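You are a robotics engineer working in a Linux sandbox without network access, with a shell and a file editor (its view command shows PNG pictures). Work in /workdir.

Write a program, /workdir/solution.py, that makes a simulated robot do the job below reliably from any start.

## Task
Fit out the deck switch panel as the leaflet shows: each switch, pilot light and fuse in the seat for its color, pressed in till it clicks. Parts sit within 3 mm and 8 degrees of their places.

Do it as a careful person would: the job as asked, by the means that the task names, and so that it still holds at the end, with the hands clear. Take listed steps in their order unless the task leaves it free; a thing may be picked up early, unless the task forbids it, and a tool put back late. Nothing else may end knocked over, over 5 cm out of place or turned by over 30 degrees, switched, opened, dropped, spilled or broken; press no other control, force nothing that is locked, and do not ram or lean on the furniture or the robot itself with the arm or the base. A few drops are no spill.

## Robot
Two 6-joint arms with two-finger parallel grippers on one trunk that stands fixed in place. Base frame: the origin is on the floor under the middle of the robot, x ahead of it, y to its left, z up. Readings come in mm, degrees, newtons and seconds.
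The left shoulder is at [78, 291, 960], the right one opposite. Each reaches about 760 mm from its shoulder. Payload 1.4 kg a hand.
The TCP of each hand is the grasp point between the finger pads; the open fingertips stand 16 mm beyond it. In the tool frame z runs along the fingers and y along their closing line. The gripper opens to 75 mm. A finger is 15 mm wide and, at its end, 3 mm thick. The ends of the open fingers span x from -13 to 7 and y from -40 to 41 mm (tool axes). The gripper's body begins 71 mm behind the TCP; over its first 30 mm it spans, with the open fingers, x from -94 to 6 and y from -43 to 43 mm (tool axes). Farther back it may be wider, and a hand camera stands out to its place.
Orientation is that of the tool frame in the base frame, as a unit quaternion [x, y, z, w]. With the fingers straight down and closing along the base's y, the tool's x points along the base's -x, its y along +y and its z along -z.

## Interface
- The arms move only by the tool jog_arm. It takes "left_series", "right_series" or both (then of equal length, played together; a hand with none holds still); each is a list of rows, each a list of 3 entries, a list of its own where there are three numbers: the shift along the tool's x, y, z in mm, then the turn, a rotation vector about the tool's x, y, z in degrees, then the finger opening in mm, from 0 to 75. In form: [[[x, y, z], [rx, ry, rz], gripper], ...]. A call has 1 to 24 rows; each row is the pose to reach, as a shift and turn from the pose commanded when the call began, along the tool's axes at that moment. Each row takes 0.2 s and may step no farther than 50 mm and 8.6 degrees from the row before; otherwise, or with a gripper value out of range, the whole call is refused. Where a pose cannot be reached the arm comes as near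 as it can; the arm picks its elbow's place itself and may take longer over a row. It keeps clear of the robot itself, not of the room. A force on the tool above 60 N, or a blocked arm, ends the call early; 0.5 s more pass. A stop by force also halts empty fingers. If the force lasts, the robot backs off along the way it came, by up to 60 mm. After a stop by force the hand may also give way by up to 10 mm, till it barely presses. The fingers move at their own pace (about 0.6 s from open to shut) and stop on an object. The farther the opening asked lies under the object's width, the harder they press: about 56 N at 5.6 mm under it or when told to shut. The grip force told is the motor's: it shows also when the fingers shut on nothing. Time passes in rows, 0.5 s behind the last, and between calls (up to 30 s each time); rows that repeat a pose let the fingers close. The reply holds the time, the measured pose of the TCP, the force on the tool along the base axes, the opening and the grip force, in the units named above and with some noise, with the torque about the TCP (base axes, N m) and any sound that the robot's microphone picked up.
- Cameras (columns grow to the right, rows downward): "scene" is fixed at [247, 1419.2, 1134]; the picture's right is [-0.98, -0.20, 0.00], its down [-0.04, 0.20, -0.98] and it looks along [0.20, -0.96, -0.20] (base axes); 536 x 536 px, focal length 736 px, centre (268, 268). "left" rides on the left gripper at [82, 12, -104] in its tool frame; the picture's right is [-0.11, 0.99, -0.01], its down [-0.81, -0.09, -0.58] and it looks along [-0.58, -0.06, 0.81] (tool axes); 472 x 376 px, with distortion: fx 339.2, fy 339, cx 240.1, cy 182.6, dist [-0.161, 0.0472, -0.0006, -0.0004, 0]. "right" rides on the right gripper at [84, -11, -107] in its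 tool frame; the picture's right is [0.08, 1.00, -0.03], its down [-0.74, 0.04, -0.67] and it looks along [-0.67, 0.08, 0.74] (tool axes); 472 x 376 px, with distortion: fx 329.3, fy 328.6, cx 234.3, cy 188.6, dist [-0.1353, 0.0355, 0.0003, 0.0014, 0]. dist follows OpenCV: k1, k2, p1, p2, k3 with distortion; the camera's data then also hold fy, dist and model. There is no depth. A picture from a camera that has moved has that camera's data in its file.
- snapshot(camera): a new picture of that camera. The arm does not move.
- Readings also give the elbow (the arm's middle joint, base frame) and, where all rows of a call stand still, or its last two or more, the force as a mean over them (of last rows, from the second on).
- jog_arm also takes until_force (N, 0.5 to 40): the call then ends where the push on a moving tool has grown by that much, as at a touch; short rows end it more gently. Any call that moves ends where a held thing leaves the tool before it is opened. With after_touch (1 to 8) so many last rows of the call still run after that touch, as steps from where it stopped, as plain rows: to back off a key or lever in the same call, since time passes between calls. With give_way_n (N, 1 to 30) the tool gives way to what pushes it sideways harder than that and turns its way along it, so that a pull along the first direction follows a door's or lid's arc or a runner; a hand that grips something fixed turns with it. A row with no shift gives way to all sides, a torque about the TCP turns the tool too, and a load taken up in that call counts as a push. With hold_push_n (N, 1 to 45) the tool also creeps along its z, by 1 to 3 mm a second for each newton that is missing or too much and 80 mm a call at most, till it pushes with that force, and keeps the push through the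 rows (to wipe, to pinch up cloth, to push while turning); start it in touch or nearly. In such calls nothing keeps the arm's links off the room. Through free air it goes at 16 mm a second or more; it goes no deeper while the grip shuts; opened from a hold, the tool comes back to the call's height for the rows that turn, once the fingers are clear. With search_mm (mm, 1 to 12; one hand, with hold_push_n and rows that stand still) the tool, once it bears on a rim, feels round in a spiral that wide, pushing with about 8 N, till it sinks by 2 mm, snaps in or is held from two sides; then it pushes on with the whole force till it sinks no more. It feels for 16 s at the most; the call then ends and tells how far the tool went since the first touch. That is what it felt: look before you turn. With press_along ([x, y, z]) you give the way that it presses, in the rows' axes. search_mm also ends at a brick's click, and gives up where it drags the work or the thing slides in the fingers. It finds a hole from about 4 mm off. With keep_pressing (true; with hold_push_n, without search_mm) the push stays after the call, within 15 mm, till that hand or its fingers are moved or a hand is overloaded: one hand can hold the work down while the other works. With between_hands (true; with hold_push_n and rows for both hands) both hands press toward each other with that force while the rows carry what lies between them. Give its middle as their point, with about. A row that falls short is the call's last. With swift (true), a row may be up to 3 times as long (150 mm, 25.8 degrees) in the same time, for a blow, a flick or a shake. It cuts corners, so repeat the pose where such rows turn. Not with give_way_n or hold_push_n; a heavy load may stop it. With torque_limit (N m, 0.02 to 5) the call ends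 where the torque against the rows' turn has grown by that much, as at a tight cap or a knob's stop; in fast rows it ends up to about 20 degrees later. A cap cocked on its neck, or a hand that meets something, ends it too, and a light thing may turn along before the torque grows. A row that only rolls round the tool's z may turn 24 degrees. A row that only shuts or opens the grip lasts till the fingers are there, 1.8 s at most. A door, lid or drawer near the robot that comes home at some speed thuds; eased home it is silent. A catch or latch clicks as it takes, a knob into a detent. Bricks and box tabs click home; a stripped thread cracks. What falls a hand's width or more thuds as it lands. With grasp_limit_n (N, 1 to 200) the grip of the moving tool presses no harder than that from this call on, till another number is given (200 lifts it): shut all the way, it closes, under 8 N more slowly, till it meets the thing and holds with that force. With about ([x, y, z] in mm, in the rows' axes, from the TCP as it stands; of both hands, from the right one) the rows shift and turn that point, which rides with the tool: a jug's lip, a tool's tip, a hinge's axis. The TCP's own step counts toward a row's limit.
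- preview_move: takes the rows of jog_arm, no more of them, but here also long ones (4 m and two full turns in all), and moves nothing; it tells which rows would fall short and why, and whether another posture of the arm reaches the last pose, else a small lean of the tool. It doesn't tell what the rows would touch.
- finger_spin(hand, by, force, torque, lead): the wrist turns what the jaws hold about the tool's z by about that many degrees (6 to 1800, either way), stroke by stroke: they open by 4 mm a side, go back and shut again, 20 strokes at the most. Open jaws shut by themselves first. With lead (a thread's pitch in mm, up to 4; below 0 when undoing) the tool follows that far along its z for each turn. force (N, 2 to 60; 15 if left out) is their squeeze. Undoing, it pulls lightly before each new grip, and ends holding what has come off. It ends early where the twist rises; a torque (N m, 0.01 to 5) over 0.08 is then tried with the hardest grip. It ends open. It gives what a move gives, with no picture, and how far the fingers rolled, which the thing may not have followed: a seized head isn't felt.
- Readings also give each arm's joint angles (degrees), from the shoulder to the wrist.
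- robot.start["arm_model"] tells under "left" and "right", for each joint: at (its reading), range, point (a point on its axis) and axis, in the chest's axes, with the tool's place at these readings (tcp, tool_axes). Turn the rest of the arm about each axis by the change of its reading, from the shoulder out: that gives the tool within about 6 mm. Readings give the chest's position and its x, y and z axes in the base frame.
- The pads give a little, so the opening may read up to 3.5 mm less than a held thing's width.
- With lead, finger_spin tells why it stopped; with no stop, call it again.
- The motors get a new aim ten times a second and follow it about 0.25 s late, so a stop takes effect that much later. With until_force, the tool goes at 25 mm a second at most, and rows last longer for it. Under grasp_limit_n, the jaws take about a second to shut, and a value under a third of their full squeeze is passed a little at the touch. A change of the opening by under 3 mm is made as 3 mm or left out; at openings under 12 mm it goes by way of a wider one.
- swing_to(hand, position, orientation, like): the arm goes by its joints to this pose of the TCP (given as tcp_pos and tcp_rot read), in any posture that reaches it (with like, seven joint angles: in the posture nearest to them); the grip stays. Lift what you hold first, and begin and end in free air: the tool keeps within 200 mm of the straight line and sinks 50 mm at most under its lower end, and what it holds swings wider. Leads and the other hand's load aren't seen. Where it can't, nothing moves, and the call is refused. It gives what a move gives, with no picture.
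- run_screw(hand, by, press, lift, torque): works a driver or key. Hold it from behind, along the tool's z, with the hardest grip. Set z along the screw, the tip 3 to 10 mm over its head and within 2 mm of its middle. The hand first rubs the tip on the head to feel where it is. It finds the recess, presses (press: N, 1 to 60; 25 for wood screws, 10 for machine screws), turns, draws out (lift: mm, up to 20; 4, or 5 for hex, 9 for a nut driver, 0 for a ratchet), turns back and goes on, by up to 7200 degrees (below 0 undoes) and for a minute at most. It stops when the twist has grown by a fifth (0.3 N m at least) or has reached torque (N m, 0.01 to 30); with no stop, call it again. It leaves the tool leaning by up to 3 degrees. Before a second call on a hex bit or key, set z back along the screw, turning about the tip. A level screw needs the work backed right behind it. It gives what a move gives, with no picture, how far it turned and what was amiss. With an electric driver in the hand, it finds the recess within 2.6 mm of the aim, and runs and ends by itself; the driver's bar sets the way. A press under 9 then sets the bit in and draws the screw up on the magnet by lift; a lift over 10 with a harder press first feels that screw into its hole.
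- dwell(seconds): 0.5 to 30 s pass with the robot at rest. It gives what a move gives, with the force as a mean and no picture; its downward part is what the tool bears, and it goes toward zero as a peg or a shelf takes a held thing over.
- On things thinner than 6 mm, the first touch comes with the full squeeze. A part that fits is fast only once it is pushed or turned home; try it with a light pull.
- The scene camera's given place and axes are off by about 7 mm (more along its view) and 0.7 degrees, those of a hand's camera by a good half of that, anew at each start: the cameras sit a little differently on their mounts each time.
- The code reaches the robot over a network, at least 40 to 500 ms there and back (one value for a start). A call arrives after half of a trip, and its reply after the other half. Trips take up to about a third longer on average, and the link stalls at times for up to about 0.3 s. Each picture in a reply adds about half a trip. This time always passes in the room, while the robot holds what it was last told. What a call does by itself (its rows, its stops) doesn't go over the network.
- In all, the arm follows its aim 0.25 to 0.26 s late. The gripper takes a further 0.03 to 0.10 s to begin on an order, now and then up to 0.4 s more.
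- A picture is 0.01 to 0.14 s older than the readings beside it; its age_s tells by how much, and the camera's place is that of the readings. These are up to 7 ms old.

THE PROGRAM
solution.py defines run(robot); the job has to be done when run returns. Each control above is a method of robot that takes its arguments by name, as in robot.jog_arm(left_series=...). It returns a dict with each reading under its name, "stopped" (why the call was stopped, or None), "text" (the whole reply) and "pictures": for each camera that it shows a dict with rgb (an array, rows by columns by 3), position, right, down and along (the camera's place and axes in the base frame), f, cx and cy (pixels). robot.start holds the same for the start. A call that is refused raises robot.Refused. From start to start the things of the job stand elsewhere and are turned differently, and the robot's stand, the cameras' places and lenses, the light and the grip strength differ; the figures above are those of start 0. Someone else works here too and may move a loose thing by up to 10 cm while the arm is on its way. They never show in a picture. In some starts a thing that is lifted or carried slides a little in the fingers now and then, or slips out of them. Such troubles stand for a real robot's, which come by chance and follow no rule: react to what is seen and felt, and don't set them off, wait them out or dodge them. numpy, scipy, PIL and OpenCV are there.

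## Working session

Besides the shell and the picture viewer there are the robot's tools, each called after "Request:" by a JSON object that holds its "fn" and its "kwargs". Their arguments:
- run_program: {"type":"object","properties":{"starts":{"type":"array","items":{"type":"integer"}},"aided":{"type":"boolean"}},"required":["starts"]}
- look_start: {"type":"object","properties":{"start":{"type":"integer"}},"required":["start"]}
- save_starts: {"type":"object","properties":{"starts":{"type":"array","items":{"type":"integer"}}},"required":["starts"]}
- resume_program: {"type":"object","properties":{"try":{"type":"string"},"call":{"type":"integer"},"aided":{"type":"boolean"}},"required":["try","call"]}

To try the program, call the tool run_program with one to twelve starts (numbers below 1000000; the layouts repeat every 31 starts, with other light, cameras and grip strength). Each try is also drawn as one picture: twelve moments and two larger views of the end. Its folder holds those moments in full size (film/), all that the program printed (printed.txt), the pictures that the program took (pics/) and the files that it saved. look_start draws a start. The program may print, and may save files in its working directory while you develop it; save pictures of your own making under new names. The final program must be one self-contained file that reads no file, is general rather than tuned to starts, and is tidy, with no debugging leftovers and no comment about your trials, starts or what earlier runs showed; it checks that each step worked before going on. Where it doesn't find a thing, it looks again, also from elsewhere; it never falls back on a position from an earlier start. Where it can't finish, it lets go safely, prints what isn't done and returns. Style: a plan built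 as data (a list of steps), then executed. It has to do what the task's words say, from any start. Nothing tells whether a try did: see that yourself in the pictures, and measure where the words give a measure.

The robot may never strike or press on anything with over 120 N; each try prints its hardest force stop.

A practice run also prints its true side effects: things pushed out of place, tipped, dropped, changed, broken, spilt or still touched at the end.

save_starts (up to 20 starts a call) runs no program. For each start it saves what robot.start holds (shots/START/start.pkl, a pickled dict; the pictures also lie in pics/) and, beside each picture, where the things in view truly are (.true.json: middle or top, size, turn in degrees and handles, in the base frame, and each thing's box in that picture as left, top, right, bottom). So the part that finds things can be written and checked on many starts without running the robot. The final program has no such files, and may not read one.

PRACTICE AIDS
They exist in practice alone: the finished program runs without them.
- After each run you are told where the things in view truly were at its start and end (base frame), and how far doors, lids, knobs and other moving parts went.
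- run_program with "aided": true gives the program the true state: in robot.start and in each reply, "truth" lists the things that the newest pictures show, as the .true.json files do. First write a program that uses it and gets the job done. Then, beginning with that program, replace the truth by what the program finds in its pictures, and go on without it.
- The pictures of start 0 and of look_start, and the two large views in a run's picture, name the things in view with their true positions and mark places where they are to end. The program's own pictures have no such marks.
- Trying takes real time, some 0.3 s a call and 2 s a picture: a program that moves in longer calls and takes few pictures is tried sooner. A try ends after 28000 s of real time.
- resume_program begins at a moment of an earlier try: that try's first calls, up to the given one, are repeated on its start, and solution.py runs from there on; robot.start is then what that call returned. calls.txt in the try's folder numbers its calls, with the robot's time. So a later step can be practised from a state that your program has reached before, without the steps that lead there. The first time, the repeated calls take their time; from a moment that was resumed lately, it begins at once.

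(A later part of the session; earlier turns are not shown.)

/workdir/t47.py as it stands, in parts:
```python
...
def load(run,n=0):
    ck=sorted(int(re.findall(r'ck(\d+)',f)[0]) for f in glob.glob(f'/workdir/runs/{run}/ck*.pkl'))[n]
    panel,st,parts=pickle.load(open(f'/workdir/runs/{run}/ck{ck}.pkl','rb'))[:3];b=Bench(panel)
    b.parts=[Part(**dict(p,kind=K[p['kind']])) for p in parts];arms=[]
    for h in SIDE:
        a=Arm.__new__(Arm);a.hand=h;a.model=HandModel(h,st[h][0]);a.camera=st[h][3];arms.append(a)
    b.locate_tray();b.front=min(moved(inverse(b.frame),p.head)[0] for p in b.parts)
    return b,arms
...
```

```bash
cd /workdir && cat src/b_vision.py src/d_calib.py
```

```text
# ---------------------------------------------------------------------------
# Pictures, and fitting the edges of a known shape to them
# ---------------------------------------------------------------------------

# hue, how far it may stray, and the least saturation
PAINTS = {"red": (5, 21, 0.5), "orange": (26, 15, 0.6), "yellow": (47, 17, 0.6),
          "green": (132, 50, 0.22), "blue": (235, 48, 0.16)}


def hue_gap(first, second):
    return np.abs((first - second + 180) % 360 - 180)


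class View:
    """One picture with its lens. Points are given in the camera's own frame."""

    def __init__(self, picture, cast=1.0):
        self.rgb = np.float32(picture["rgb"] / cast)
        self.light = 255 * (self.rgb / 255) ** 2.2
        self.gray = self.light.mean(axis=2)
        self.soft = cv2.GaussianBlur(np.log(self.rgb.mean(axis=2) + 20), (0, 0), 1.0)
        self.lens = np.r_[picture["f"], picture.get("fy", picture["f"]), picture["cx"], picture["cy"],
                          picture.get("dist", np.zeros(5))]
        self.pose = shift(*picture["position"])
        axes = np.array([picture["right"], picture["down"], picture["along"]]).T
        self.pose[:3, :3] = Rotation.from_matrix(axes).as_matrix()
        self.screens = []    # what stands in the way: (solid, pose, margin)
        self.masks = {}

    def project(self, points, lens=None):
        lens = self.lens if lens is None else lens
        depth = np.maximum(points[..., 2], 1e-3)
        x, y = np.clip(points[..., 0] / depth, -9, 9), np.clip(points[..., 1] / depth, -9, 9)
        r2 = np.minimum(x * x + y * y, 2.0)
        k1, k2, p1, p2, k3 = lens[4:]
        bulge = 1 + r2 * (k1 + r2 * (k2 + r2 * k3))
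        u = x * bulge + 2 * p1 * x * y + p2 * (r2 + 2 * x * x)
        v = y * bulge + 2 * p2 * x * y + p1 * (r2 + 2 * y * y)
        return np.stack([u, v], -1) * lens[:2] + lens[2:4]

    def rays(self, pixels):
        bent = (np.array(pixels, float).reshape(-1, 1, 2) - self.lens[2:4]) / self.lens[:2]
        flat = cv2.undistortPoints(bent, np.eye(3), self.lens[4:])
        return np.c_[flat.reshape(-1, 2), np.ones(len(flat))]

    def shows(self, points, solids=(), border=4):
        """Which points are in the picture, and hidden neither by its screens nor by `solids`."""
        pixels = self.project(points)
        size = np.array(self.gray.shape[::-1])
        seen = (points[..., 2] > 10) & ((pixels > border) & (pixels < size - 1 - border)).all(axis=-1)
        for solid, pose, margin in [*self.screens, *solids]:
            seen[seen] = ~solid.hides(pose, points[seen], margin)
        return seen

    def cover(self, solid, pose, corner, size):
        """The pixels that a body covers, in a window of the picture."""
        points = moved(pose, solid.corners)
        image = np.zeros(size[::-1], np.uint8)
        hull = cv2.convexHull(np.int32(16 * (self.project(points) - corner)))
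        return cv2.fillConvexPoly(image, hull, 1, shift=4)

    @cached_property
    def clear(self):
        """The pixels that the screens leave free."""
        rows, columns = self.gray.shape
        grid = np.stack(np.meshgrid(np.arange(1.5, columns, 4), np.arange(1.5, rows, 4)), axis=-1)
        free = self.shows(400 * self.rays(grid), border=0).reshape(grid.shape[:2])
        return np.float32(cv2.resize(np.float32(free), (columns, rows)) > 0.5)

    @cached_property
    def hsv(self):
        return cv2.split(cv2.cvtColor(cv2.GaussianBlur(self.rgb, (0, 0), 0.8), cv2.COLOR_RGB2HSV))

    @cached_property
    def rare(self):
        """The pixels whose tint is not that of any large surface."""
        hue, saturation, _ = self.hsv
        cells = tuple(np.int32(25 + 24 * saturation * np.array([np.cos(hue * DEG), np.sin(hue * DEG)])))
        counts = np.zeros((50, 50), np.float32)
        np.add.at(counts, cells, 1)
        return cv2.dilate(counts, np.ones((3, 3)))[cells] < 1000

    def mask(self, colour):
        if colour not in self.masks:
            hue, saturation, value = self.hsv
            if colour == "black":
                mask = (value < 0.62 * np.percentile(value[self.clear > 0], 70)) & (saturation * value < 30)
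            else:
                middle, stray, least = PAINTS[colour]
                least = np.where(self.rare, min(least, 0.38), least)
                mask = (hue_gap(hue, middle) < stray) & (saturation * np.minimum(value / 45, 1) > least)
            brush = cv2.getStructuringElement(cv2.MORPH_ELLIPSE, (5, 5) if colour == "black" else (15, 15))
            self.masks[colour] = self.clear * cv2.morphologyEx(np.uint8(mask), cv2.MORPH_CLOSE, brush)
        return self.masks[colour]


def sample(image, pixels):
    pixels = np.asarray(pixels, np.float32)
    return cv2.remap(image, pixels[..., 0], pixels[..., 1], cv2.INTER_CUBIC,
                     borderMode=cv2.BORDER_REPLICATE)


def edge_points(start, end, outward, spacing, trim=0.0):
    """Points along a straight edge: rows of place, direction and outward direction."""
    start, end = np.asarray(start, float), np.asarray(end, float)
    length = np.linalg.norm(end - start)
    count = max(1, int(round((length - 2 * trim) / spacing)))
    along = (trim + (np.arange(count) + 0.5) / count * (length - 2 * trim)) / length
    return np.c_[start + along[:, None] * (end - start),
                 np.tile(np.r_[(end - start) / length, outward], (count, 1))]


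class Solid:
    """A convex body, given by its corners."""

    def __init__(self, corners):
        self.corners = np.array(corners, float)
        self.hull = ConvexHull(self.corners)
        self.planes = np.unique(self.hull.equations.round(6), axis=0)
        self.middle = self.corners.mean(axis=0)
        self.edges = []
        for face, neighbours in enumerate(self.hull.neighbors):
            for corner, other in enumerate(neighbours):
                first, second = self.hull.equations[[face, other]]
                if other > face and first[:3] @ second[:3] < 0.999:
                    ends = self.corners[np.delete(self.hull.simplices[face], corner)]
                    self.edges.append((ends, first, second))

    def hides(self, pose, points, margin=0.0):
        """Which points lie behind this body, seen from the origin of their frame."""
        back = inverse(pose)
        near = self.planes @ back[:, 3] - margin
        far = moved(back, points) @ self.planes[:, :3].T + self.planes[:, 3] - margin
        cut = near / np.where(np.abs(near - far) < 1e-9, 1e-9, near - far)
        enter = np.where(far < near, cut, 0.0).max(axis=1)
        leave = np.where(far >= near, cut, 1.0).min(axis=1)
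        return enter < np.minimum(leave, 1.0)

    def outline(self, eye, spacing=1.5, creases=False):
        """Points on the silhouette as seen from `eye`, and on the sharp edges within it."""
        eye = np.r_[eye, 1.0]
        rows = [np.zeros((0, 9))]
        for ends, first, second in self.edges:
            facing = int(first @ eye > 0) + int(second @ eye > 0)
            if facing == 1 or (creases and facing == 2 and first[:3] @ second[:3] < 0.5):
                rows.append(edge_points(*ends, unit(ends.mean(axis=0) - self.middle), spacing))
        return np.vstack(rows)


def block(length, width, low, high):
    return Solid(list(itertools.product((-length / 2, length / 2), (-width / 2, width / 2), (low, high))))


def lathed(*rings):
    """A round body through rings of (diameter, height)."""
    angles = np.arange(28) * 2 * np.pi / 28
    return Solid([(d / 2 * np.cos(a), d / 2 * np.sin(a), z) for d, z in rings for a in angles])


def find_edges(image, pixels, normals, reach):
    """The offset along each normal to the best edge, and its strength.

    In a one-channel image the edge must get brighter along the normal."""
    steps = np.arange(-reach - 1.5, reach + 1.6, 0.5)
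    sideways = normals[:, None, ::-1] * [1, -1]
    line = pixels[:, None] + steps[:, None] * normals[:, None]
    profile = sum(sample(image, line + side * sideways) for side in (-1, 0, 1)) / 3
    slope = (profile[:, 4:] + profile[:, 3:-1] - profile[:, 1:-3] - profile[:, :-4]) / 3
    if slope.ndim == 3:
        slope = np.linalg.norm(slope / np.sqrt(profile.mean(axis=1, keepdims=True).clip(0) + 2), axis=2)
    before, here, after = slope[:, :-2], slope[:, 1:-1], slope[:, 2:]
    offsets = steps[3:-3]
    peaks = np.where((here >= before) & (here > after), np.maximum(here, 0), 0)
    best = np.argmax(peaks * (1 - 0.5 * (offsets / reach) ** 2), axis=1)
    pick = np.arange(len(best)), best
    curve = np.minimum(before[pick] - 2 * here[pick] + after[pick], -1e-6)
    return offsets[best] + 0.25 * np.clip((before[pick] - after[pick]) / curve, -1, 1), peaks[pick]


@dataclass
class Fit:
    values: np.ndarray
    pose: np.ndarray
    seen: int = 0
    points: np.ndarray = None
    pixels: np.ndarray = None
    normals: np.ndarray = None
    doubt: np.ndarray = None

    @property
    def matched(self):
        return 0 if self.points is None else len(self.points)

    @property
    def share(self):
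        return self.matched / max(self.seen, 1)


def fit_edges(view, place, spread, stages, solids=(), start=None):
    """Fit a shape's pose in the camera frame, `place(values)`, to the picture.

    `spread` tells how far each value is expected to be from zero. A stage is
    (outline, image, reach in pixels, least strength of an edge)."""
    spread = np.asarray(spread, float)
    values = np.zeros(len(spread)) if start is None else np.array(start, float)
    prior = np.diag(spread**-2.0)
    fit = Fit(values, place(values))
    for outline, image, reach, least in stages:
        pose = place(values)
        rows = outline(inverse(pose)[:3, 3])
        rows = rows[view.shows(moved(pose, rows[:, :3]), solids)]
        if len(rows) < 8:
            return Fit(values, pose)
        points = rows[:, :3]
        pixels = view.project(moved(pose, points))
        normals = unit(view.project(moved(pose, points + 0.1 * rows[:, 3:6])) - pixels)[:, ::-1] * [1, -1]
        outward = view.project(moved(pose, points + 0.1 * rows[:, 6:9])) - pixels
        normals *= np.where((normals * outward).sum(axis=1) < 0, -1, 1)[:, None]
        offsets, strength = find_edges(image, pixels, normals, reach)
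        found = pixels + offsets[:, None] * normals

        def misses(trial):
            return ((found - view.project(moved(place(trial), points))) * normals).sum(axis=1)

        miss = misses(values)
        slopes = np.stack([(miss - misses(values + step)) / step.sum()
                           for step in np.diag(spread * 1e-3)], axis=1)
        for width in (reach, reach / 2, reach / 3, reach / 4):
            weights = np.clip(strength / least - 1, 0, 1) / (1 + (miss / width) ** 2) ** 2
            information = slopes.T @ (slopes * weights[:, None])
            values = values + np.linalg.solve(information + prior, slopes.T @ (weights * miss) - prior @ values)
            miss = misses(values)
        good = (strength > least) & (np.abs(miss) < 1.0)
        fit = Fit(values, place(values), len(rows), points[good], found[good], normals[good],
                  inverse(information + prior))
        fit.debug = rows, found, good, miss  # DEV
    return fit


# ---------------------------------------------------------------------------
# Finding the panel, and learning from it where the hands truly are
# ---------------------------------------------------------------------------

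def level_plan(view, image, xs, ys, height):
    """The image laid out on a level plane, and where that plane is in sight."""
    grid = np.stack(np.broadcast_arrays(xs[:, None], ys[None, :], height), axis=-1)
    points = moved(inverse(view.pose), grid)
    return sample(image, view.project(points)), view.shows(points)


def panel_pattern(yaw, scale, cell):
    """The empty panel from above: positive on its face, negative on its seats."""
    x, y = np.meshgrid(np.arange(-100, 101, cell), np.arange(-172, 173, cell), indexing="ij")
    x, y = (x * np.cos(yaw) + y * np.sin(yaw)) / scale, (y * np.cos(yaw) - x * np.sin(yaw)) / scale
    across = np.abs(y[..., None] - COLUMNS).min(axis=-1)
    dark = (((np.abs(x - ROW["switch"]) < SWITCH_HOLE[0] / 2) & (across < SWITCH_HOLE[1] / 2))
            | (np.hypot(x, across) < LIGHT_HOLE / 2) | ((np.abs(x - ROW["fuse"] - 2) < 9) & (across < 18)))
    face = (x > PANEL_FRONT) & (x < PANEL_BACK) & (np.abs(y) < PANEL_HALF) & ~dark
    return (face / face.sum() - dark / dark.sum()).astype(np.float32)


def fit_panel(view, panel, reaches, spread=(25, 25, 20, 0.08, 0.08, 0.08), filled=(), solids=()):
    """Fit the panel's empty seats, starting from `panel`, its scaled pose in the room."""
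    start = inverse(view.pose) @ panel

    def outline(eye):
        return panel_outline(eye, filled)

    stages = [(outline, view.soft, reach, 0.03) if reach > 3 else (outline, view.gray, reach, 1.5)
              for reach in reaches]
    return fit_edges(view, lambda values: start @ motion(values), spread, stages, solids)


def search_panel(view, height):
    """The best fit of the panel anywhere in the picture, and how many of its columns it rests on."""
    cell = 4.0
    xs, ys = np.arange(300, 820, cell), np.arange(-400, 560, cell)
    plan, seen = level_plan(view, view.soft, xs, ys, height)
    plan = np.where(seen, plan - cv2.morphologyEx(plan * seen, cv2.MORPH_CLOSE, np.ones((9, 9))), 0)
    guesses = []
    for yaw, scale in itertools.product(DEG * np.arange(-28, 29, 4), (0.85, 0.92, 1.0, 1.08, 1.17)):
        match = cv2.filter2D(plan.astype(np.float32), -1, panel_pattern(yaw, scale, cell),
                             borderType=cv2.BORDER_CONSTANT)
        i, j = np.unravel_index(match.argmax(), match.shape)
        guesses.append((match[i, j], upright(xs[i], ys[j], height, yaw) @ sized(scale)))
    guesses.sort(key=lambda guess: -guess[0])

    def merit(fit):
        return fit.matched - 0.5 * fit.seen

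    best = max((fit_panel(view, pose, (14, 10, 6, 4, 2)) for _, pose in guesses[:4]), key=merit)
    best = max((fit_panel(view, view.pose @ best.pose @ shift(y=PITCH * step), (4, 2, 2))
                for step in range(-3, 4)), key=merit)
    if best.matched < 80 or best.share < 0.7:
        return None, 0
    columns = np.abs(best.points[:, 1:2] - COLUMNS).argmin(axis=1)
    return best, int((np.bincount(columns, minlength=6) >= 12).sum())


def panel_tint(view, fit):
    """The colour of the panel's face between the pilot light seats, at a mean of 1."""
    points = moved(fit.pose, list(itertools.product(range(-20, 21, 4), COLUMNS[1:] + PITCH / 2, [0])))
    colour = np.median(sample(view.rgb, view.project(points[view.shows(points)])[None])[0], axis=0)
    return colour / colour.mean()


def joint_loads(hand, q, play=0.0):
    """Where the first joint stands in its play (-1 to 1), and the arm's weight on the others in N m."""
    frames = joint_frames(hand, q)
    axes = jacobian(hand, q)[3:].T
    loads = np.zeros(6)
    for link, weight, centre in LINK_WEIGHTS:
        for joint in range(1, link + 1):
            lever = moved(frames[link], centre) - frames[joint][:3, 3]
            loads[joint] += weight * (axes[joint, 1] * lever[0] - axes[joint, 0] * lever[1]) / 1000
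    return np.r_[play, loads[1:]]


class HandModel:
    """What the readings leave out: joint offsets, play, sag, and the errors of the camera's data."""

    USUAL = np.r_[np.zeros(6), DEG * np.array([0.13, 0.055, 0.055, 0.25, 0.45]), np.zeros(15), -0.9 * DEG]
    SPREAD = np.r_[DEG * np.array([0.4, 0.5, 0.6, 2.5, 2, 2.5, 0.05, 0.02, 0.02, 0.12, 0.2]),
                   [3.5] * 3, [0.4 * DEG] * 3, 3, 3, 2, 2, 0.004, [3.0] * 3, 0.25 * DEG, 0.4 * DEG]

    def __init__(self, hand, values=USUAL):
        self.hand, self.values = hand, values
        self.offsets, self.give = values[:6], np.r_[values[6:11], 0]
        self.mount = motion(values[11:17])
        self.lens = np.r_[values[17:22], np.zeros(4)]
        read, true = (tool_pose(hand, USUAL_POSTURE + offsets)[:3, 3] for offsets in (0, self.offsets))
        self.foot = shift(*read) @ motion(np.r_[values[22:], 0]) @ shift(*-true)

    def correction(self, q, loads):
        """The motion that takes the hand from where it is read to where it is."""
        true = self.foot @ tool_pose(self.hand, q + self.offsets + self.give * loads)
        return true @ inverse(tool_pose(self.hand, q))

    def readings_at(self, pose):
        """What the joints read when the tool truly has this pose."""
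        q = joint_angles(self.hand, inverse(self.foot) @ pose)[0]
        return q - self.offsets - self.give * joint_loads(self.hand, q - self.offsets)


class Sighting:
    """What one picture of the panel tells about the camera's pose and lens."""

    def __init__(self, hand, view, fit):
        self.hand, self.q, self.read_pose = hand, view.q, view.read_pose
        self.loads = view.loads
        self.lens = (view.lens - view.read_lens)[:5]
        scale = np.linalg.norm(fit.pose[:3, 0])
        self.pose = sized(1 / scale) @ fit.pose

        def misses(change):
            points = moved(self.pose @ motion(change), fit.points)
            pixels = view.project(points, view.lens + np.r_[change[6:], np.zeros(4)])
            return ((fit.pixels - pixels) * fit.normals).sum(axis=1) / 0.5

        miss = misses(np.zeros(11))
        basis, slopes = np.linalg.qr(np.stack([(miss - misses(step)) * 1e5 for step in np.eye(11) * 1e-5], axis=1))
        play = slopes[:, :6] * ([0.4] * 3 + [0.1 * DEG] * 3)
        whiten = inverse(np.linalg.cholesky(np.eye(11) + play @ play.T))
        self.slopes, self.wanted = whiten @ slopes, whiten @ basis.T @ miss

    def misfit(self, model, panel):
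        camera = model.correction(self.q, self.loads) @ self.read_pose @ model.mount
        expected = sized(1 / panel[4]) @ inverse(camera) @ upright(*panel[:4]) @ sized(panel[4])
        change = np.r_[motion_vector(inverse(self.pose) @ expected), model.lens[:5] - self.lens]
        return self.slopes @ change - self.wanted


def calibrate(sightings, models, panel, rounds=2):
    """The hand models and the panel (x, y, z, yaw, scale) that best explain the sightings."""
    size = len(HandModel.SPREAD)
    places = {hand: np.r_[0:5, 5 + size * n:5 + size * (n + 1)] for n, hand in enumerate(models)}
    values = np.concatenate([panel] + [model.values for model in models.values()])
    spread = np.r_[200, 200, 30, 1, 0.08, np.tile(HandModel.SPREAD, len(models))]
    centre = np.r_[panel[:4], 1.0, np.tile(HandModel.USUAL, len(models))]
    for round_number in range(rounds):
        information, pull = np.eye(len(values)), (centre - values) / spread
        for hand, place in places.items():
            trials = values[place] + np.vstack([np.zeros(len(place)), np.diag(spread[place] * 1e-4)])
            trials = [(HandModel(hand, trial[5:]), trial[:5]) for trial in trials]
            for sighting in (s for s in sightings if s.hand == hand):
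                misfits = np.array([sighting.misfit(*trial) for trial in trials])
                slopes = (misfits[1:] - misfits[0]) * 1e4
                weight = 1 / (1 + (misfits[0] ** 2).sum() / 100) if round_number > 1 else 1.0
                information[np.ix_(place, place)] += weight * slopes @ slopes.T
                pull[place] -= weight * slopes @ misfits[0]
        values = values + spread * np.linalg.solve(information, pull)
    return {hand: HandModel(hand, values[place][5:]) for hand, place in places.items()}, values[:5]
```

```bash
cd /workdir && cat src/i_cell.py; cat evs.sh ev.sh tr.sh sub.py; ls runs | tail -30; cat t69.py
```

```text
# ---------------------------------------------------------------------------
# Looking the work over
# ---------------------------------------------------------------------------

PANEL_GREY = np.array([0.975, 1.0, 1.025])
STOCK_SIDE = {FUSE: "right", LIGHT: "right", SWITCH: "left"}
# x, y (for the left arm; mirrored for the right), height over the table, lean
LOOKOUTS = ((340, 420, 180, 0), (470, 450, 160, 10), (560, 400, 140, 26), (470, 330, 160, 8),
            (570, 290, 140, 26), (470, 200, 160, 10), (340, 180, 180, 0), (340, 300, 180, 0))


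def is_parked(arm):
    return np.linalg.norm(gap(arm.tool, arm.rest)[:3]) < 30


def park(arm):
    if not is_parked(arm):
        arm.swing(arm.q)
        arm.move(arm.rest, 35)


def tour(arm, panel, count=18):
    """Views of the panel from postures that differ as much as they can."""
    frame, poses = upright(*panel[:4]), []
    for x, y, z, yaw, lean in itertools.product((-140, -90, -40, 10), (-140, -70, 0, 70, 140), (50, 80),
                                                range(-75, 76, 25), (0, 15, 30, 42)):
        pose = frame @ shift(x, y, z) @ pointing(yaw * DEG, lean * DEG)
        sight = unit(moved(inverse(pose), frame[:3, 3]) - arm.camera[:3, 3])
        if sight @ [-0.45, 0, 0.893] > 0.96 and arm.spare(pose) > 12:
            poses.append(pose)
    postures = np.array([joint_angles(arm.hand, pose)[0] for pose in poses])
    postures = (postures - postures.mean(axis=0)) / postures.std(axis=0)
    chosen = [np.linalg.norm(postures, axis=1).argmin()]
    while len(chosen) < count:
        chosen.append(np.linalg.norm(postures[:, None] - postures[chosen], axis=2).min(axis=1).argmax())
    return [poses[number] for number in chosen]


def find_panel(arm, guess):
    """Look, from one place after another, till all six columns of the panel are in the picture."""
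    guess = np.array(guess, float)
    for x, y in ((0, 0), (10, 25), (-30, -25), (0, 70), (0, -70), (-60, 40), (-60, -40), (-20, 120), (-20, -120)):
        pose = shift(guess[0] - 70 + x, guess[1] + 25 * SIDE[arm.hand] + y, guess[2] + 115)
        arm.move(within_reach(arm, pose @ pointing(-10 * DEG * SIDE[arm.hand], 20 * DEG), 12))
        view = arm.look(5)
        fit, columns = search_panel(view, guess[2])
        trace("search", columns)  # DEV
        if columns == 6:
            return view, fit
        if fit:
            guess[:2] = (view.pose @ fit.pose)[:2, 3]
    raise Setback("the panel was not found")


def within_reach(arm, pose, spare=0.0):
    """The pose, drawn in toward the arm's foot, or out from it, as far as needed."""
    inward = unit((arm_foot(arm.hand) - moved(pose, -np.array(HAND))) * [1, 1, 0])
    for distance in sorted(range(-90, 200, 3), key=abs):
        if arm.spare(shift(*distance * inward) @ pose) >= spare:
            return shift(*distance * inward) @ pose
    return pose


def measure_up(arms):
    """Find the panel and calibrate both hands and their cameras on it."""
    sightings, panel = [], None
    for arm in arms:
        arm.swing(arm.model.readings_at(arm.rest))
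    for arm in arms:
        view, fit = find_panel(arm, (555, 80, 785) if panel is None else panel[:3])
        if panel is None:
            pose = view.pose @ fit.pose
            panel = np.r_[pose[:3, 3], yaw_of(pose), np.linalg.norm(pose[:3, 0])]
        tints = []
        for pose in [None] + tour(arm, panel):
            if pose is not None:
                arm.move(pose, 35)
                rough = len(tints) < 5
                view = arm.look(5 if rough else 3)
                offsets = itertools.product((-12, 0, 12) if rough else (0,), repeat=2)
                fit = max((fit_panel(view, Bench(panel).panel @ shift(*offset), (14, 10, 6, 4, 2, 2))
                           for offset in offsets), key=lambda fit: fit.matched - 0.5 * fit.seen)
            if fit.share > 0.75 and fit.matched > 80:
                sightings.append(Sighting(arm.hand, view, fit))
                tints.append(panel_tint(view, fit))
                models, panel = calibrate(sightings, {each.hand: each.model for each in arms}, panel, 2 + len(tints) // 12)
                for each in arms:
                    each.model = models[each.hand]
        park(arm)
        if len(tints) < 8:
            raise Setback("the panel was not seen well enough")
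        arm.cast = np.median(tints, axis=0) / PANEL_GREY
    trace("panel", panel, len(sightings), "chi", np.percentile([np.linalg.norm(x.misfit(models[x.hand], panel)) for x in sightings], [50, 90, 100]))  # DEV
    save_state(panel, arms)  # DEV
    return Bench(panel)


def parts_in(view, bench, kind):
    """The parts of a kind that a picture shows standing ready."""
    found, height = [], bench.tray[2, 3]
    for colour in dict.fromkeys(LEAFLET[kind]):
        sample_part = Part(kind, colour, bench.scale, doubt=spreads(5, 5, 1.5, 0.3, 0.3, 8), sunk=kind is not SWITCH)
        finish, level = ("black", height - 5) if kind is SWITCH else (colour, height + kind.top / 2)
        for x, y in blobs(view, view.mask(finish), level):
            if bench.off_panel(x, y) < 12 or np.linalg.norm(view.pose[:3, 3] - [x, y, height]) > 400:
                continue
            poses = [upright(x, y, height, yaw * DEG) for yaw in range(0, kind.symmetry, 15)]
            rough = best_match(view, sample_part, poses, 12)
            if rough.merit < 0.55:
                continue
            part, share = max((fit_part(view, replace(rough, pose=rough.pose @ turn(2, angle * DEG)))
                               for angle in ((0,) if kind is LIGHT else (0, -12, 12))), key=lambda result: result[1])
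            part.merit = share * match_patches(view, part, inverse(view.pose) @ part.body, 1)[0]
            name, part.hue = paint_seen(view, part)
            if share > 0.7 and part.merit > 0.5 and name == colour:
                found.append(part)
    return found


def share_out(parts, colours):
    """Give the parts the colours that are to be found, so that their hues fit best on the whole."""
    def misfit(part, colour):
        if part.hue is None or colour not in PAINTS:
            return 0 if colour == part.colour else 9
        return min(hue_gap(part.hue, PAINTS[colour][0]) / PAINTS[colour][1], 3) ** 2

    misfits = np.reshape([misfit(part, colour) for part in parts for colour in colours], (len(parts), len(colours)))
    pairs = zip(*linear_sum_assignment(misfits - np.reshape([part.merit for part in parts], (-1, 1))))
    return [replace(parts[i], colour=colours[j]) for i, j in pairs if misfits[i, j] < 1]


def survey(arm, bench, kinds, round_number):
    """Look over an arm's side of the table, in each round from other places, and list the parts that stand there."""
    arm.grip, found, distinct = 75.0, [], []
    aside = 30 * min(round_number, 1) * np.array([np.cos(2.4 * round_number), np.sin(2.4 * round_number)])
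    for x, y, height, lean in LOOKOUTS:
        pose = shift(x + aside[0], y * SIDE[arm.hand] + aside[1], bench.table + height) @ pointing(0, lean * DEG)
        arm.move(within_reach(arm, pose, 8), 35)
        view = arm.look(3)
        for kind in kinds:
            found += parts_in(view, bench, kind)
    bench.parts = [part for part in bench.parts if part.kind not in kinds or part.column is not None or part.fallen]
    for part in by_merit(found):
        if not any(part.overlaps(other) for other in bench.parts + distinct):
            hues = [other.hue for other in found if part.overlaps(other) and other.hue is not None]
            distinct.append(part if part.hue is None else replace(part, hue=np.median(hues)))
    for kind in kinds:
        bench.parts += share_out([part for part in distinct if part.kind is kind], bench.missing(kind))
        trace("  found", kind.name, len(distinct), [(p.colour, p.hue and round(p.hue), *p.pose[:2, 3].round(), round(float(p.merit), 2)) for p in bench.parts if p.kind is kind], "missing", bench.missing(kind))  # DEV
    bench.locate_tray()


#!/bin/bash
for r in runs/$1*; do echo "== ${r:14}: $(grep -E '!!' $r/trace.txt | grep -v 'SETBACK stopped' | sed -E 's/; the commanded.*//; s/ +!! / /; s/jog_arm stopped in row [0-9]+ //; s/: the force.*/60N/; s/jog_arm None.*\(row [0-9]+:([^;]*);.*/\1/; s/SETBACK //' | cut -c1-${2:-50} | head -${3:-12} | tr '\n' '|')"; done
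#!/bin/bash
grep -E '!!|glimpse|^#[0-9]+ [a-z]+ (fuse|light|switch)' runs/$1/trace.txt | awk -v a=${2:-0} -v b=${3:-99999} '{n=substr($1,2)+0} n>=a && n<=b' | grep -v 'SETBACK injected' | sed -E 's/\.0([,)])/\1/g; s/([0-9]{2})\.[0-9]? /\1 /g; s/([0-9]{2})\.[0-9 ]?\]/\1]/g; s/\[ ?-?0\. +-?0\. +90\] //; s/False/F/g; s/True/T/g; s/, /,/g; s/ +/ /g; s/(\([^()]*\),\([^()]*\)),.*/\1/; s/; the commanded.*//' | cut -c1-${4:-130}
#!/bin/bash
awk -v a=$2 -v b=$3 '{n=substr($1,2)+0} n>=a && n<=b' /workdir/runs/$1/trace.txt | grep -v -E "${4:-found}" | cut -c1-${5:-130}
def sub(path,old,new,count=1):
    path='/workdir/'+path if '/' in path else '/workdir/src/'+path
    t=open(path).read();assert old in t,(path,old);open(path,'w').write(t.replace(old,new,count))
def cut(path,start,end,new):
    path='/workdir/'+path if '/' in path else '/workdir/src/'+path
    t=open(path).read();a=t.index(start);b=len(t) if end is None else t.index(end,a);open(path,'w').write(t[:a]+new+t[b:]);return t[a:b]
032_start124
032_start131
032_start133
032_start134
032_start135
032_start137
032_start138
032_start139
032_start140
032_start141
032_start142
032_start143
033_start0
034_start143
035_start125
035_start126
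035_start127
035_start128
035_start129
035_start130
035_start132
035_start136
035_start144
035_start145
035_start146
035_start147
036_start140
036_start142
036_start145
036_start146
exec(open('/workdir/t50.py').read().split("if __name__")[0])
def trace(*a): pass
out=[]
for d in sorted(sum((glob.glob('runs/%s*'%p) for p in sys.argv[2:]),[])):
    run=d[5:];S={a.i:a for a in shots(run)};panel,st,_=pickle.load(open(d+'/state.pkl','rb'));cur=None
    for l in open(d+'/trace.txt'):
        m=re.match(r'#(\d+) ([a-z]+) (fuse|light|switch) \d \[(.*?)\].* ([lr]) w(\d+) lean(-?\d+)',l.split('>')[0])
        if m: cur=dict(run=run,i=int(m[1]),col=m[2],kind=m[3],head=np.array(m[4].split(),float),w=int(m[6]),lean=int(m[7]),part=[],held=[],st=st,panel=panel);out.append(cur);continue
        m=re.match(r'#(\d+)\s+(held|part) (\S+) (?:w \S+ )?(\S+) (\S+) (\S+)',l)
        if m and cur:
            a=S[int(m[1])];cur[m[2]].append((int(m[1]),float(m[3]),np.array(m.groups()[3:],float),(a.robot.start,{k:v for k,v in vars(a).items() if k not in('robot','model')})))
pickle.dump([c for c in out if c['kind']=='light'],open(sys.argv[1],'wb'))
```

```bash
cd /workdir && cat t70.py; echo ----; cat t71.py; echo ----; cat t50.py | head -40; echo ---; cat exp/g1.py
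```

```text
exec(open('/workdir/t50.py').read().split("if __name__")[0])
def trace(*a): pass
def vw(c,s):
    a=Arm.__new__(Arm);vars(a).update(s[3][1]);a.robot=_R(s[3][0]);return see(a,c['st'][a.hand][0],2,c['st'][a.hand][2])
def free(c,s):
    p=Part(LIGHT,c['col'],c['panel'][4],np.eye(4));g=min(setting_grasps(p),key=lambda g:abs(g.lean-c['lean']));v=vw(c,s)
    p.pose=inverse(g.pose);ray=unit(p.head-(inverse(v.tool)@v.pose)[:3,3])
    D=spreads(1.5,1,1.5,1,2,.5);D[:3,:3]+=np.outer(ray,ray)*64
    f=max((fit_merit(v,replace(p,pose=shift(*ray*k)@p.pose,doubt=D),v.tool) for k in (-4,0,5,10)),key=lambda f:f.merit)
    return moved(g.pose,f.head)-moved(g.pose,p.head),f.merit,np.sqrt(ray@f.doubt[:3,:3]@ray)
if __name__=='__main__':
  C=[c for c in pickle.load(open('li.pkl','rb')) if len(c['held'])>=3];R=[]
  for c in C:
    F=[free(c,s) for s in c['held'][:3]];v=vw(c,c['held'][0]);hd=turn(2,yaw_of(v.tool))[:3,0]
    R.append([c['lean'],*[f[0][0] for f in F],*[f[1] for f in F],F[0][2],c['held'][0][2]@hd,c['part'][0][2]@hd,sum(s[2] for s in c['part'])@hd,sum(s[2] for s in c['part'])[2]])
  R=np.array(R);pickle.dump(R,open('liR.pkl','wb'));m=np.median(R[:,1:4],axis=1);np.set_printoptions(precision=1)
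  print(np.percentile(m,[0,5,25,50,75,95,100]),'scatter',(R[:,1:4]-m[:,None]).std(axis=0))
  for i in np.argsort(-np.abs(m))[:14]: print(C[i]['run'][9:],C[i]['i'],C[i]['col'],R[i])
  for col in ('red','green','yellow'):
    k=np.array([c['col']==col for c in C]);print(col,m[k].mean().round(1),m[k].std().round(1),'first corr',R[k,9].mean().round(1),R[k,9].std().round(1))
  print(np.corrcoef(np.c_[m,R[:,[0,8,9,10,11]]].T)[0].round(2).tolist())
----
exec(open('/workdir/t70.py').read().split("if __name__=='__main__':\n  C")[0])
C=[c for c in pickle.load(open('li.pkl','rb')) if len(c['held'])>=3];R=pickle.load(open('liR.pkl','rb'));ims=[]
for i in np.argsort(-np.abs(R[:,9]-1.6))[:5]:
    c=C[i];b,_,_=bench_at(c['run'],c['i']);p=min(b.parts,key=lambda p:np.linalg.norm(p.head-c['head']));print(c['run'],c['i'],c['col'],R[i].round(1))
    v=vw(c,c['part'][0]);v.screens+=b.screens(v,p)
    guess=best_match(v,replace(p,doubt=p.doubt+spreads(4,4,1.2,0,0,4)),[p.pose],10);f=fit_merit(v,guess);print('  ',guess.head-p.head,guess.merit,f.head-p.head,f.merit,np.sqrt(np.diag(p.doubt))[:3],np.sqrt(np.diag(f.doubt))[:3])
    px=v.project(moved(inverse(v.pose),p.head));ims.append(draw(v,v.fits[-1:],5,(*px,56,56)))
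mont(ims,'v/a.png',5)
----
exec(open('/workdir/dev.py').read())
import re
K={k.name:k for k in LEAFLET}
def bench_at(run,i):
    ck=max(c for c in (int(re.findall(r'ck(\d+)',f)[0]) for f in glob.glob(f'/workdir/runs/{run}/ck*.pkl')) if c<=i)
    panel,st,parts,more=pickle.load(open(f'/workdir/runs/{run}/ck{ck}.pkl','rb'));b=Bench(panel);b.tray,b.front,b.last_seen=more
    b.parts=[Part(**dict(p,kind=K[p['kind']])) for p in parts];arms=[]
    for h in SIDE:
        a=Arm.__new__(Arm);a.hand=h;a.model=HandModel(h,st[h][0]);a.camera=st[h][3];arms.append(a)
    return b,st,arms
if __name__=='__main__':
  ims=[]
  for spec in sys.argv[1:]:
    run,ids=spec.split(':');S={a.i:a for a in shots(run)}
    for x in ids.split(','):
        i,col=x.split('=');a=S[int(i)];b,st,_=bench_at(run,a.i)
        v=see(a,st[a.hand][0],3,st[a.hand][2]);v.screens+=b.screens(v)+b.seat_screens(v)
        h,s,val=v.hsv
        ims.append(np.vstack([im[::-1,::-1][130:330,110:370] for im in (np.uint8(v.rgb[...,::-1].clip(0,255)),np.uint8(np.dstack([v.mask('black')*255,s*200,v.mask(col)*255])))]))
    print([t for t in a.robot.start['truth']][:2])
  mont(ims,'v/a.png',5)
---


def run(robot):
    job = Job(robot)
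    job.measure()
    job.look_over("right")
    bench, arm = job.bench, job.arms["right"]
    rng = np.random.default_rng(int(bench.scale * 1e5))
    out = open("grip.txt", "w")
    for n in range(30):
        lights = [p for p in bench.parts if p.kind is LIGHT]
        if not lights:
            break
        part = lights[n % len(lights)]
        router = Router(bench, [arm], part)
        want = rng.choice([26, 42, 52])
        holds = router.holds(router.start)
        if not holds:
            continue
        (a, grasp), (c, twist) = min(holds.items(), key=lambda h: abs(h[0][1].lean - want))
        ahead = (1.5 + n * 0.17) if n % 3 else -(3 + n * 0.25)
        dz = rng.choice([0, 0, 1.5])
        leg = Leg(arm, twist @ shift(-ahead, 0, dz) @ grasp.pose, grasp.width, Place(part.pose, None, True), 0)
        carry = Carry(bench, part, leg)
        ws = []
        try:
            try:
                carry.approach()
                carry.target = Place(part.pose, None, True)
                carry.take()
                ws.append(arm.opening)
                arm.move(shift(z=carry.depth + 10) @ arm.tool, 6)
                carry.sight_held(arm.look())
                for k in range(4):
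                    arm.move(shift(z=6 * (-1) ** k) @ arm.tool, 6)
                    arm.note(robot.dwell(seconds=8))
                    ws.append(arm.opening)
                first = carry.held.head
                carry.sight_held(arm.look())
                ws.append((carry.held.head - first)[::2].round(1))
                carry.enter()
                carry.settle()
            finally:
                if carry.held:
                    off = gap(grasp.pose, inverse(twist) @ inverse(carry.held.pose))
                    print(len(LOG), grasp.lean, "want %.1f %.1f got %.1f %.1f" % (ahead, dz, -off[0], off[2]), "scale %.2f" % bench.scale, *ws, "OK" if carry.holds() else "LOST", file=out, flush=True)
                carry.let_go()
        except Setback as e:
            trace("!! SETBACK", e)
```

```bash
cd /workdir && cat > t73.py <<'E'
import pickle,numpy as np
np.set_printoptions(precision=2,suppress=True,linewidth=160)
exec(open('/workdir/t50.py').read().split("if __name__")[0])
C=[c for c in pickle.load(open('li.pkl','rb')) if len(c['held'])>=3];R=pickle.load(open('liR.pkl','rb'))
m=np.median(R[:,1:4],axis=1);print(len(m),np.percentile(m,[0,5,25,50,75,95,100]))
print('lean',np.percentile(R[:,0],[0,10,25,50,75,90,100]))
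for name,x in (('first',R[:,9]),('total',R[:,10]),('lean',R[:,0]),('z',R[:,11])):
    print(name,x.mean().round(2),x.std().round(2),np.polyfit(x,m,1).round(2).tolist(),np.corrcoef(x,m)[0,1].round(2))
for lo,hi in ((0,20),(20,30),(30,40),(40,60)):
    k=(R[:,0]>=lo)&(R[:,0]<hi);print(lo,hi,k.sum(),m[k].mean().round(2),m[k].std().round(2),R[k,9].mean().round(2),R[k,9].std().round(2))
E
python t73.py; cat runs/036_start1*/grip.txt | sort -k7 -n | awk '{print $2,$4,$5,$7,$8,$11,$15,$NF}' | tr '\n' ';' | cut -c1-3500
```

```text
146 [-10.8   -2.51  -0.21   0.89   2.36   5.25  16.77]
lean [22. 26. 28. 34. 40. 45. 52.]
first 1.68 1.82 [-0.09, 1.41] -0.06
total 1.99 1.59 [-0.24, 1.74] -0.13
lean 34.51 7.38 [-0.02, 1.82] -0.04
z -0.08 0.64 [-0.64, 1.21] -0.14
0 20 0 nan nan nan nan
20 30 39 1.11 1.76 2.05 1.56
30 40 66 1.63 3.07 1.8 1.77
40 60 41 0.8 3.42 1.12 1.97
42 -9.8 0.0 -10.5 0.3 13.3  LOST;42 -9.8 1.5 -10.5 0.3 13.3 12.9 OK;26 -9.0 1.5 -10.4 1.0 12.9 11.5 LOST;26 -9.8 1.5 -9.7 1.1 14.2 13.9 OK;42 -8.2 0.0 -9.3 -0.3 14.1 13.7 OK;42 -9.0 0.0 -9.2 -0.9 14.6 14.6 OK;42 -9.0 0.0 -9.2 -0.6 14.3 14.3 OK;26 -8.2 0.0 -9.0 -0.7 13.9 13.9 OK;26 -7.5 1.5 -8.6 1.3 13.3 12.6 OK;52 -9.8 0.0 -8.5 0.5 14.0 14.0 OK;42 -7.5 1.5 -8.4 2.6 13.8 13.5 OK;26 -6.0 0.0 -8.2 0.2 13.7 13.7 OK;42 -9.0 0.0 -8.1 0.8 13.8 13.8 OK;42 -8.2 0.0 -8.0 -0.2 14.0 14.0 OK;26 -8.2 1.5 -7.8 1.5 14.6 14.6 OK;26 -7.5 0.0 -7.4 0.2 14.3 13.9 OK;42 -6.8 0.0 -7.1 -0.0 14.6 14.6 OK;42 -7.5 1.5 -7.1 0.5 14.4 14.4 OK;26 -5.2 0.0 -7.0 -0.3 14.1 14.1 OK;52 -6.8 1.5 -6.6 1.0 14.6 14.6 OK;52 -6.0 0.0 -6.4 0.2 14.6 14.6 OK;26 -5.2 0.0 -6.3 -0.9 15.4 15.4 OK;42 -6.8 0.0 -6.2 0.2 14.1 14.1 OK;52 -6.8 0.0 -6.0 -1.0 14.0 13.8 OK;52 -3.8 0.0 -5.7 0.2 14.0 14.0 OK;42 -4.5 1.5 -5.6 1.5 14.1 14.1 OK;26 -6.0 0.0 -5.4 -0.6 14.6 14.6 OK;26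 -5.2 0.0 -5.2 0.2 14.6 14.3 OK;42 -6.0 1.5 -5.0 0.8 14.0 14.0 OK;26 -4.5 0.0 -4.3 0.9 14.6 14.6 OK;42 -5.2 0.0 -4.1 0.1 14.9 14.3 OK;42 -3.8 0.0 -3.8 0.6 14.9 14.6 OK;26 -4.5 1.5 -3.8 0.9 14.6 14.6 OK;52 -3.0 1.5 -3.7 1.9 14.0 13.8 OK;52 -4.5 0.0 -3.5 -0.3 14.0 14.0 OK;26 -3.0 0.0 -2.9 0.1 14.6 14.6 OK;42 -3.0 1.5 -2.6 0.5 14.1 14.1 OK;52 -3.0 0.0 -1.9 -0.4 15.4 14.9 OK;26 -3.8 1.5 -1.9 1.8 14.6 14.6 OK;26 2.9 0.0 -0.9 4.9 LOST  LOST;52 -3.8 0.0 -0.8 0.4 14.1 14.1 OK;26 1.7 0.0 0.7 -0.2 14.3 14.3 OK;26 1.7 0.0 1.1 0.5 14.6 14.6 OK;52 1.8 0.0 1.5 0.5 14.1 14.1 OK;26 1.7 0.0 1.6 -0.7 14.1 14.1 OK;42 1.8 1.5 1.6 1.6 14.0 14.0 OK;26 2.4 0.0 1.7 -0.6 14.0 14.0 OK;52 2.7 1.5 2.0 1.3 14.0 14.0 OK;52 2.9 0.0 2.0 -1.0 15.1 14.9 OK;26 2.9 0.0 2.0 -0.3 14.1 14.1 OK;52 3.4 1.5 2.1 2.0 14.6 14.6 OK;42 2.2 0.0 2.2 0.2 14.3 14.3 OK;26 2.4 0.0 2.2 -1.4 14.1 14.1 OK;42 2.7 0.0 2.3 -0.2 14.6 14.6 OK;42 3.9 1.5 2.3 0.7 14.6 14.6 OK;52 1.8 1.5 2.4 2.3 14.2 13.9 OK;52 1.8 0.0 2.6 -1.0 15.5 15.2 OK;42 2.2 0.0 2.6 -0.2 14.0 13.8 OK;26 2.4 1.5 2.6 -0.4 14.3 14.3 OK;26 2.2 0.0 2.8 -0.8 14.1 14.1 OK;52 2.4 0.0 3.0 0.1 14.4 14.4 OK;26 4.7 0.0 3.1 -0.9 14.6 14.6 OK;26 2.2 0.0 3.2 0.1 14.4 14.4 OK;26 3.4 0.0 3.3 -0.7 14.6 14.6 OK;26 3.9 0.0 3.3 -0.5 14.1 14.1 OK;52 2.9 0.0 3.4 -0.9 15.1 14.9 OK;26 3.2 0.0 3.4 -0.2 13.8 13.8 OK;26 1.7 1.5 3.6 2.1 14.0 14.0 OK;52 2.7 1.5 3.6 1.3 13.7 13.7 OK;52 2.7 0.0 4.0 -1.5 14.6 14.6 OK;52 4.2 0.0 4.0 0.6 14.1 14.1 OK;52 3.2 0.0 4.2 -1.1 16.3 16.3 OK;52 3.4 0.0 4.2 -1.1 14.0 14.0 OK;26 3.9 1.5 4.2 0.6 14.6 14.6 OK;26 3.9 1.5 4.3 0.7 14.0 14.0 OK;42 3.2 0.0 4.4 -0.0 14.3 14.3 OK;26 3.7 1.5 4.4 1.5 14.1 14.1 OK;26 3.7 1.5 4.4 0.5 13.8 13.8 OK;26 4.7 0.0 4.4 -0.8 14.6 14.4 OK;52 4.9 1.5 4.6 1.8 14.3 14.3 OK;42 4.7 0.0 4.6 -0.3 14.1 14.1 OK;42 3.7 0.0 4.7 -0.5 14.6 14.6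 OK;42 4.2 1.5 4.7 0.7 14.4 14.4 OK;42 4.9 0.0 4.8 -0.8 14.0 13.8 OK;42 4.9 0.0 4.9 0.3 14.4 14.4 OK;26 5.4 0.0 5.0 0.3 14.6 14.6 OK;52 3.2 1.5 5.2 1.8 13.7 13.7 OK;26 5.9 1.5 5.3 1.0 14.6 14.6 OK;52 4.4 0.0 5.3 -0.4 14.1 14.1 OK;42 4.9 0.0 5.3 0.2 12.9  LOST;26 5.9 0.0 5.4 -0.8 14.1 14.1 OK;26 6.3 0.0 5.4 -0.3 14.3 14.3 OK;52 3.7 0.0 5.4 -0.6 14.3 14.3 OK;26 4.7 1.5 5.4 1.4 14.0 13.8 OK;52 5.2 0.0 5.4 -0.3 13.7 13.7 OK;42 5.2 1.5 5.4 1.6 14.0 14.0 OK;42 5.9 1.5 5.5 2.9 LOST  LOST;42 4.2 1.5 5.6 0.8 14.0 14.0 OK;52 5.4 1.5 5.6 2.1 13.8 13.8 OK;52 6.4 0.0 5.7 -1.5 13.8 13.8 OK;52 4.4 0.0 5.7 -1.9 14.0 14.0 OK;42 5.4 1.5 5.9 1.8 LOST  LOST;52 5.8 1.5 6.0 0.9 14.0 14.0 OK;26 5.2 0.0 6.0 -0.1 14.6 14.6 OK;26 6.3 0.0 6.2 -0.0 14.1 14.1 OK;26 6.3 0.0 6.2 -0.5/workdir/t73.py:10: RuntimeWarning: Mean of empty slice.
  k=(R[:,0]>=lo)&(R[:,0]<hi);print(lo,hi,k.sum(),m[k].mean().round(2),m[k].std().round(2),R[k,9].mean().round(2),R[k,9].std().round(2))
numpy/_core/_methods.py:144: RuntimeWarning: invalid value encountered in scalar divide
  ret = ret.dtype.type(ret / rcount)
numpy/_core/_methods.py:222: RuntimeWarning: Degrees of freedom <= 0 for slice
  ret = _var(a, axis=axis, dtype=dtype, out=out, ddof=ddof,
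numpy/_core/_methods.py:180: RuntimeWarning: invalid value encountered in divide
  arrmean = um.true_divide(arrmean, div, out=arrmean,
numpy/_core/_methods.py:214: RuntimeWarning: invalid value encountered in scalar divide
  ret = ret.dtype.type(ret / rcount)
```

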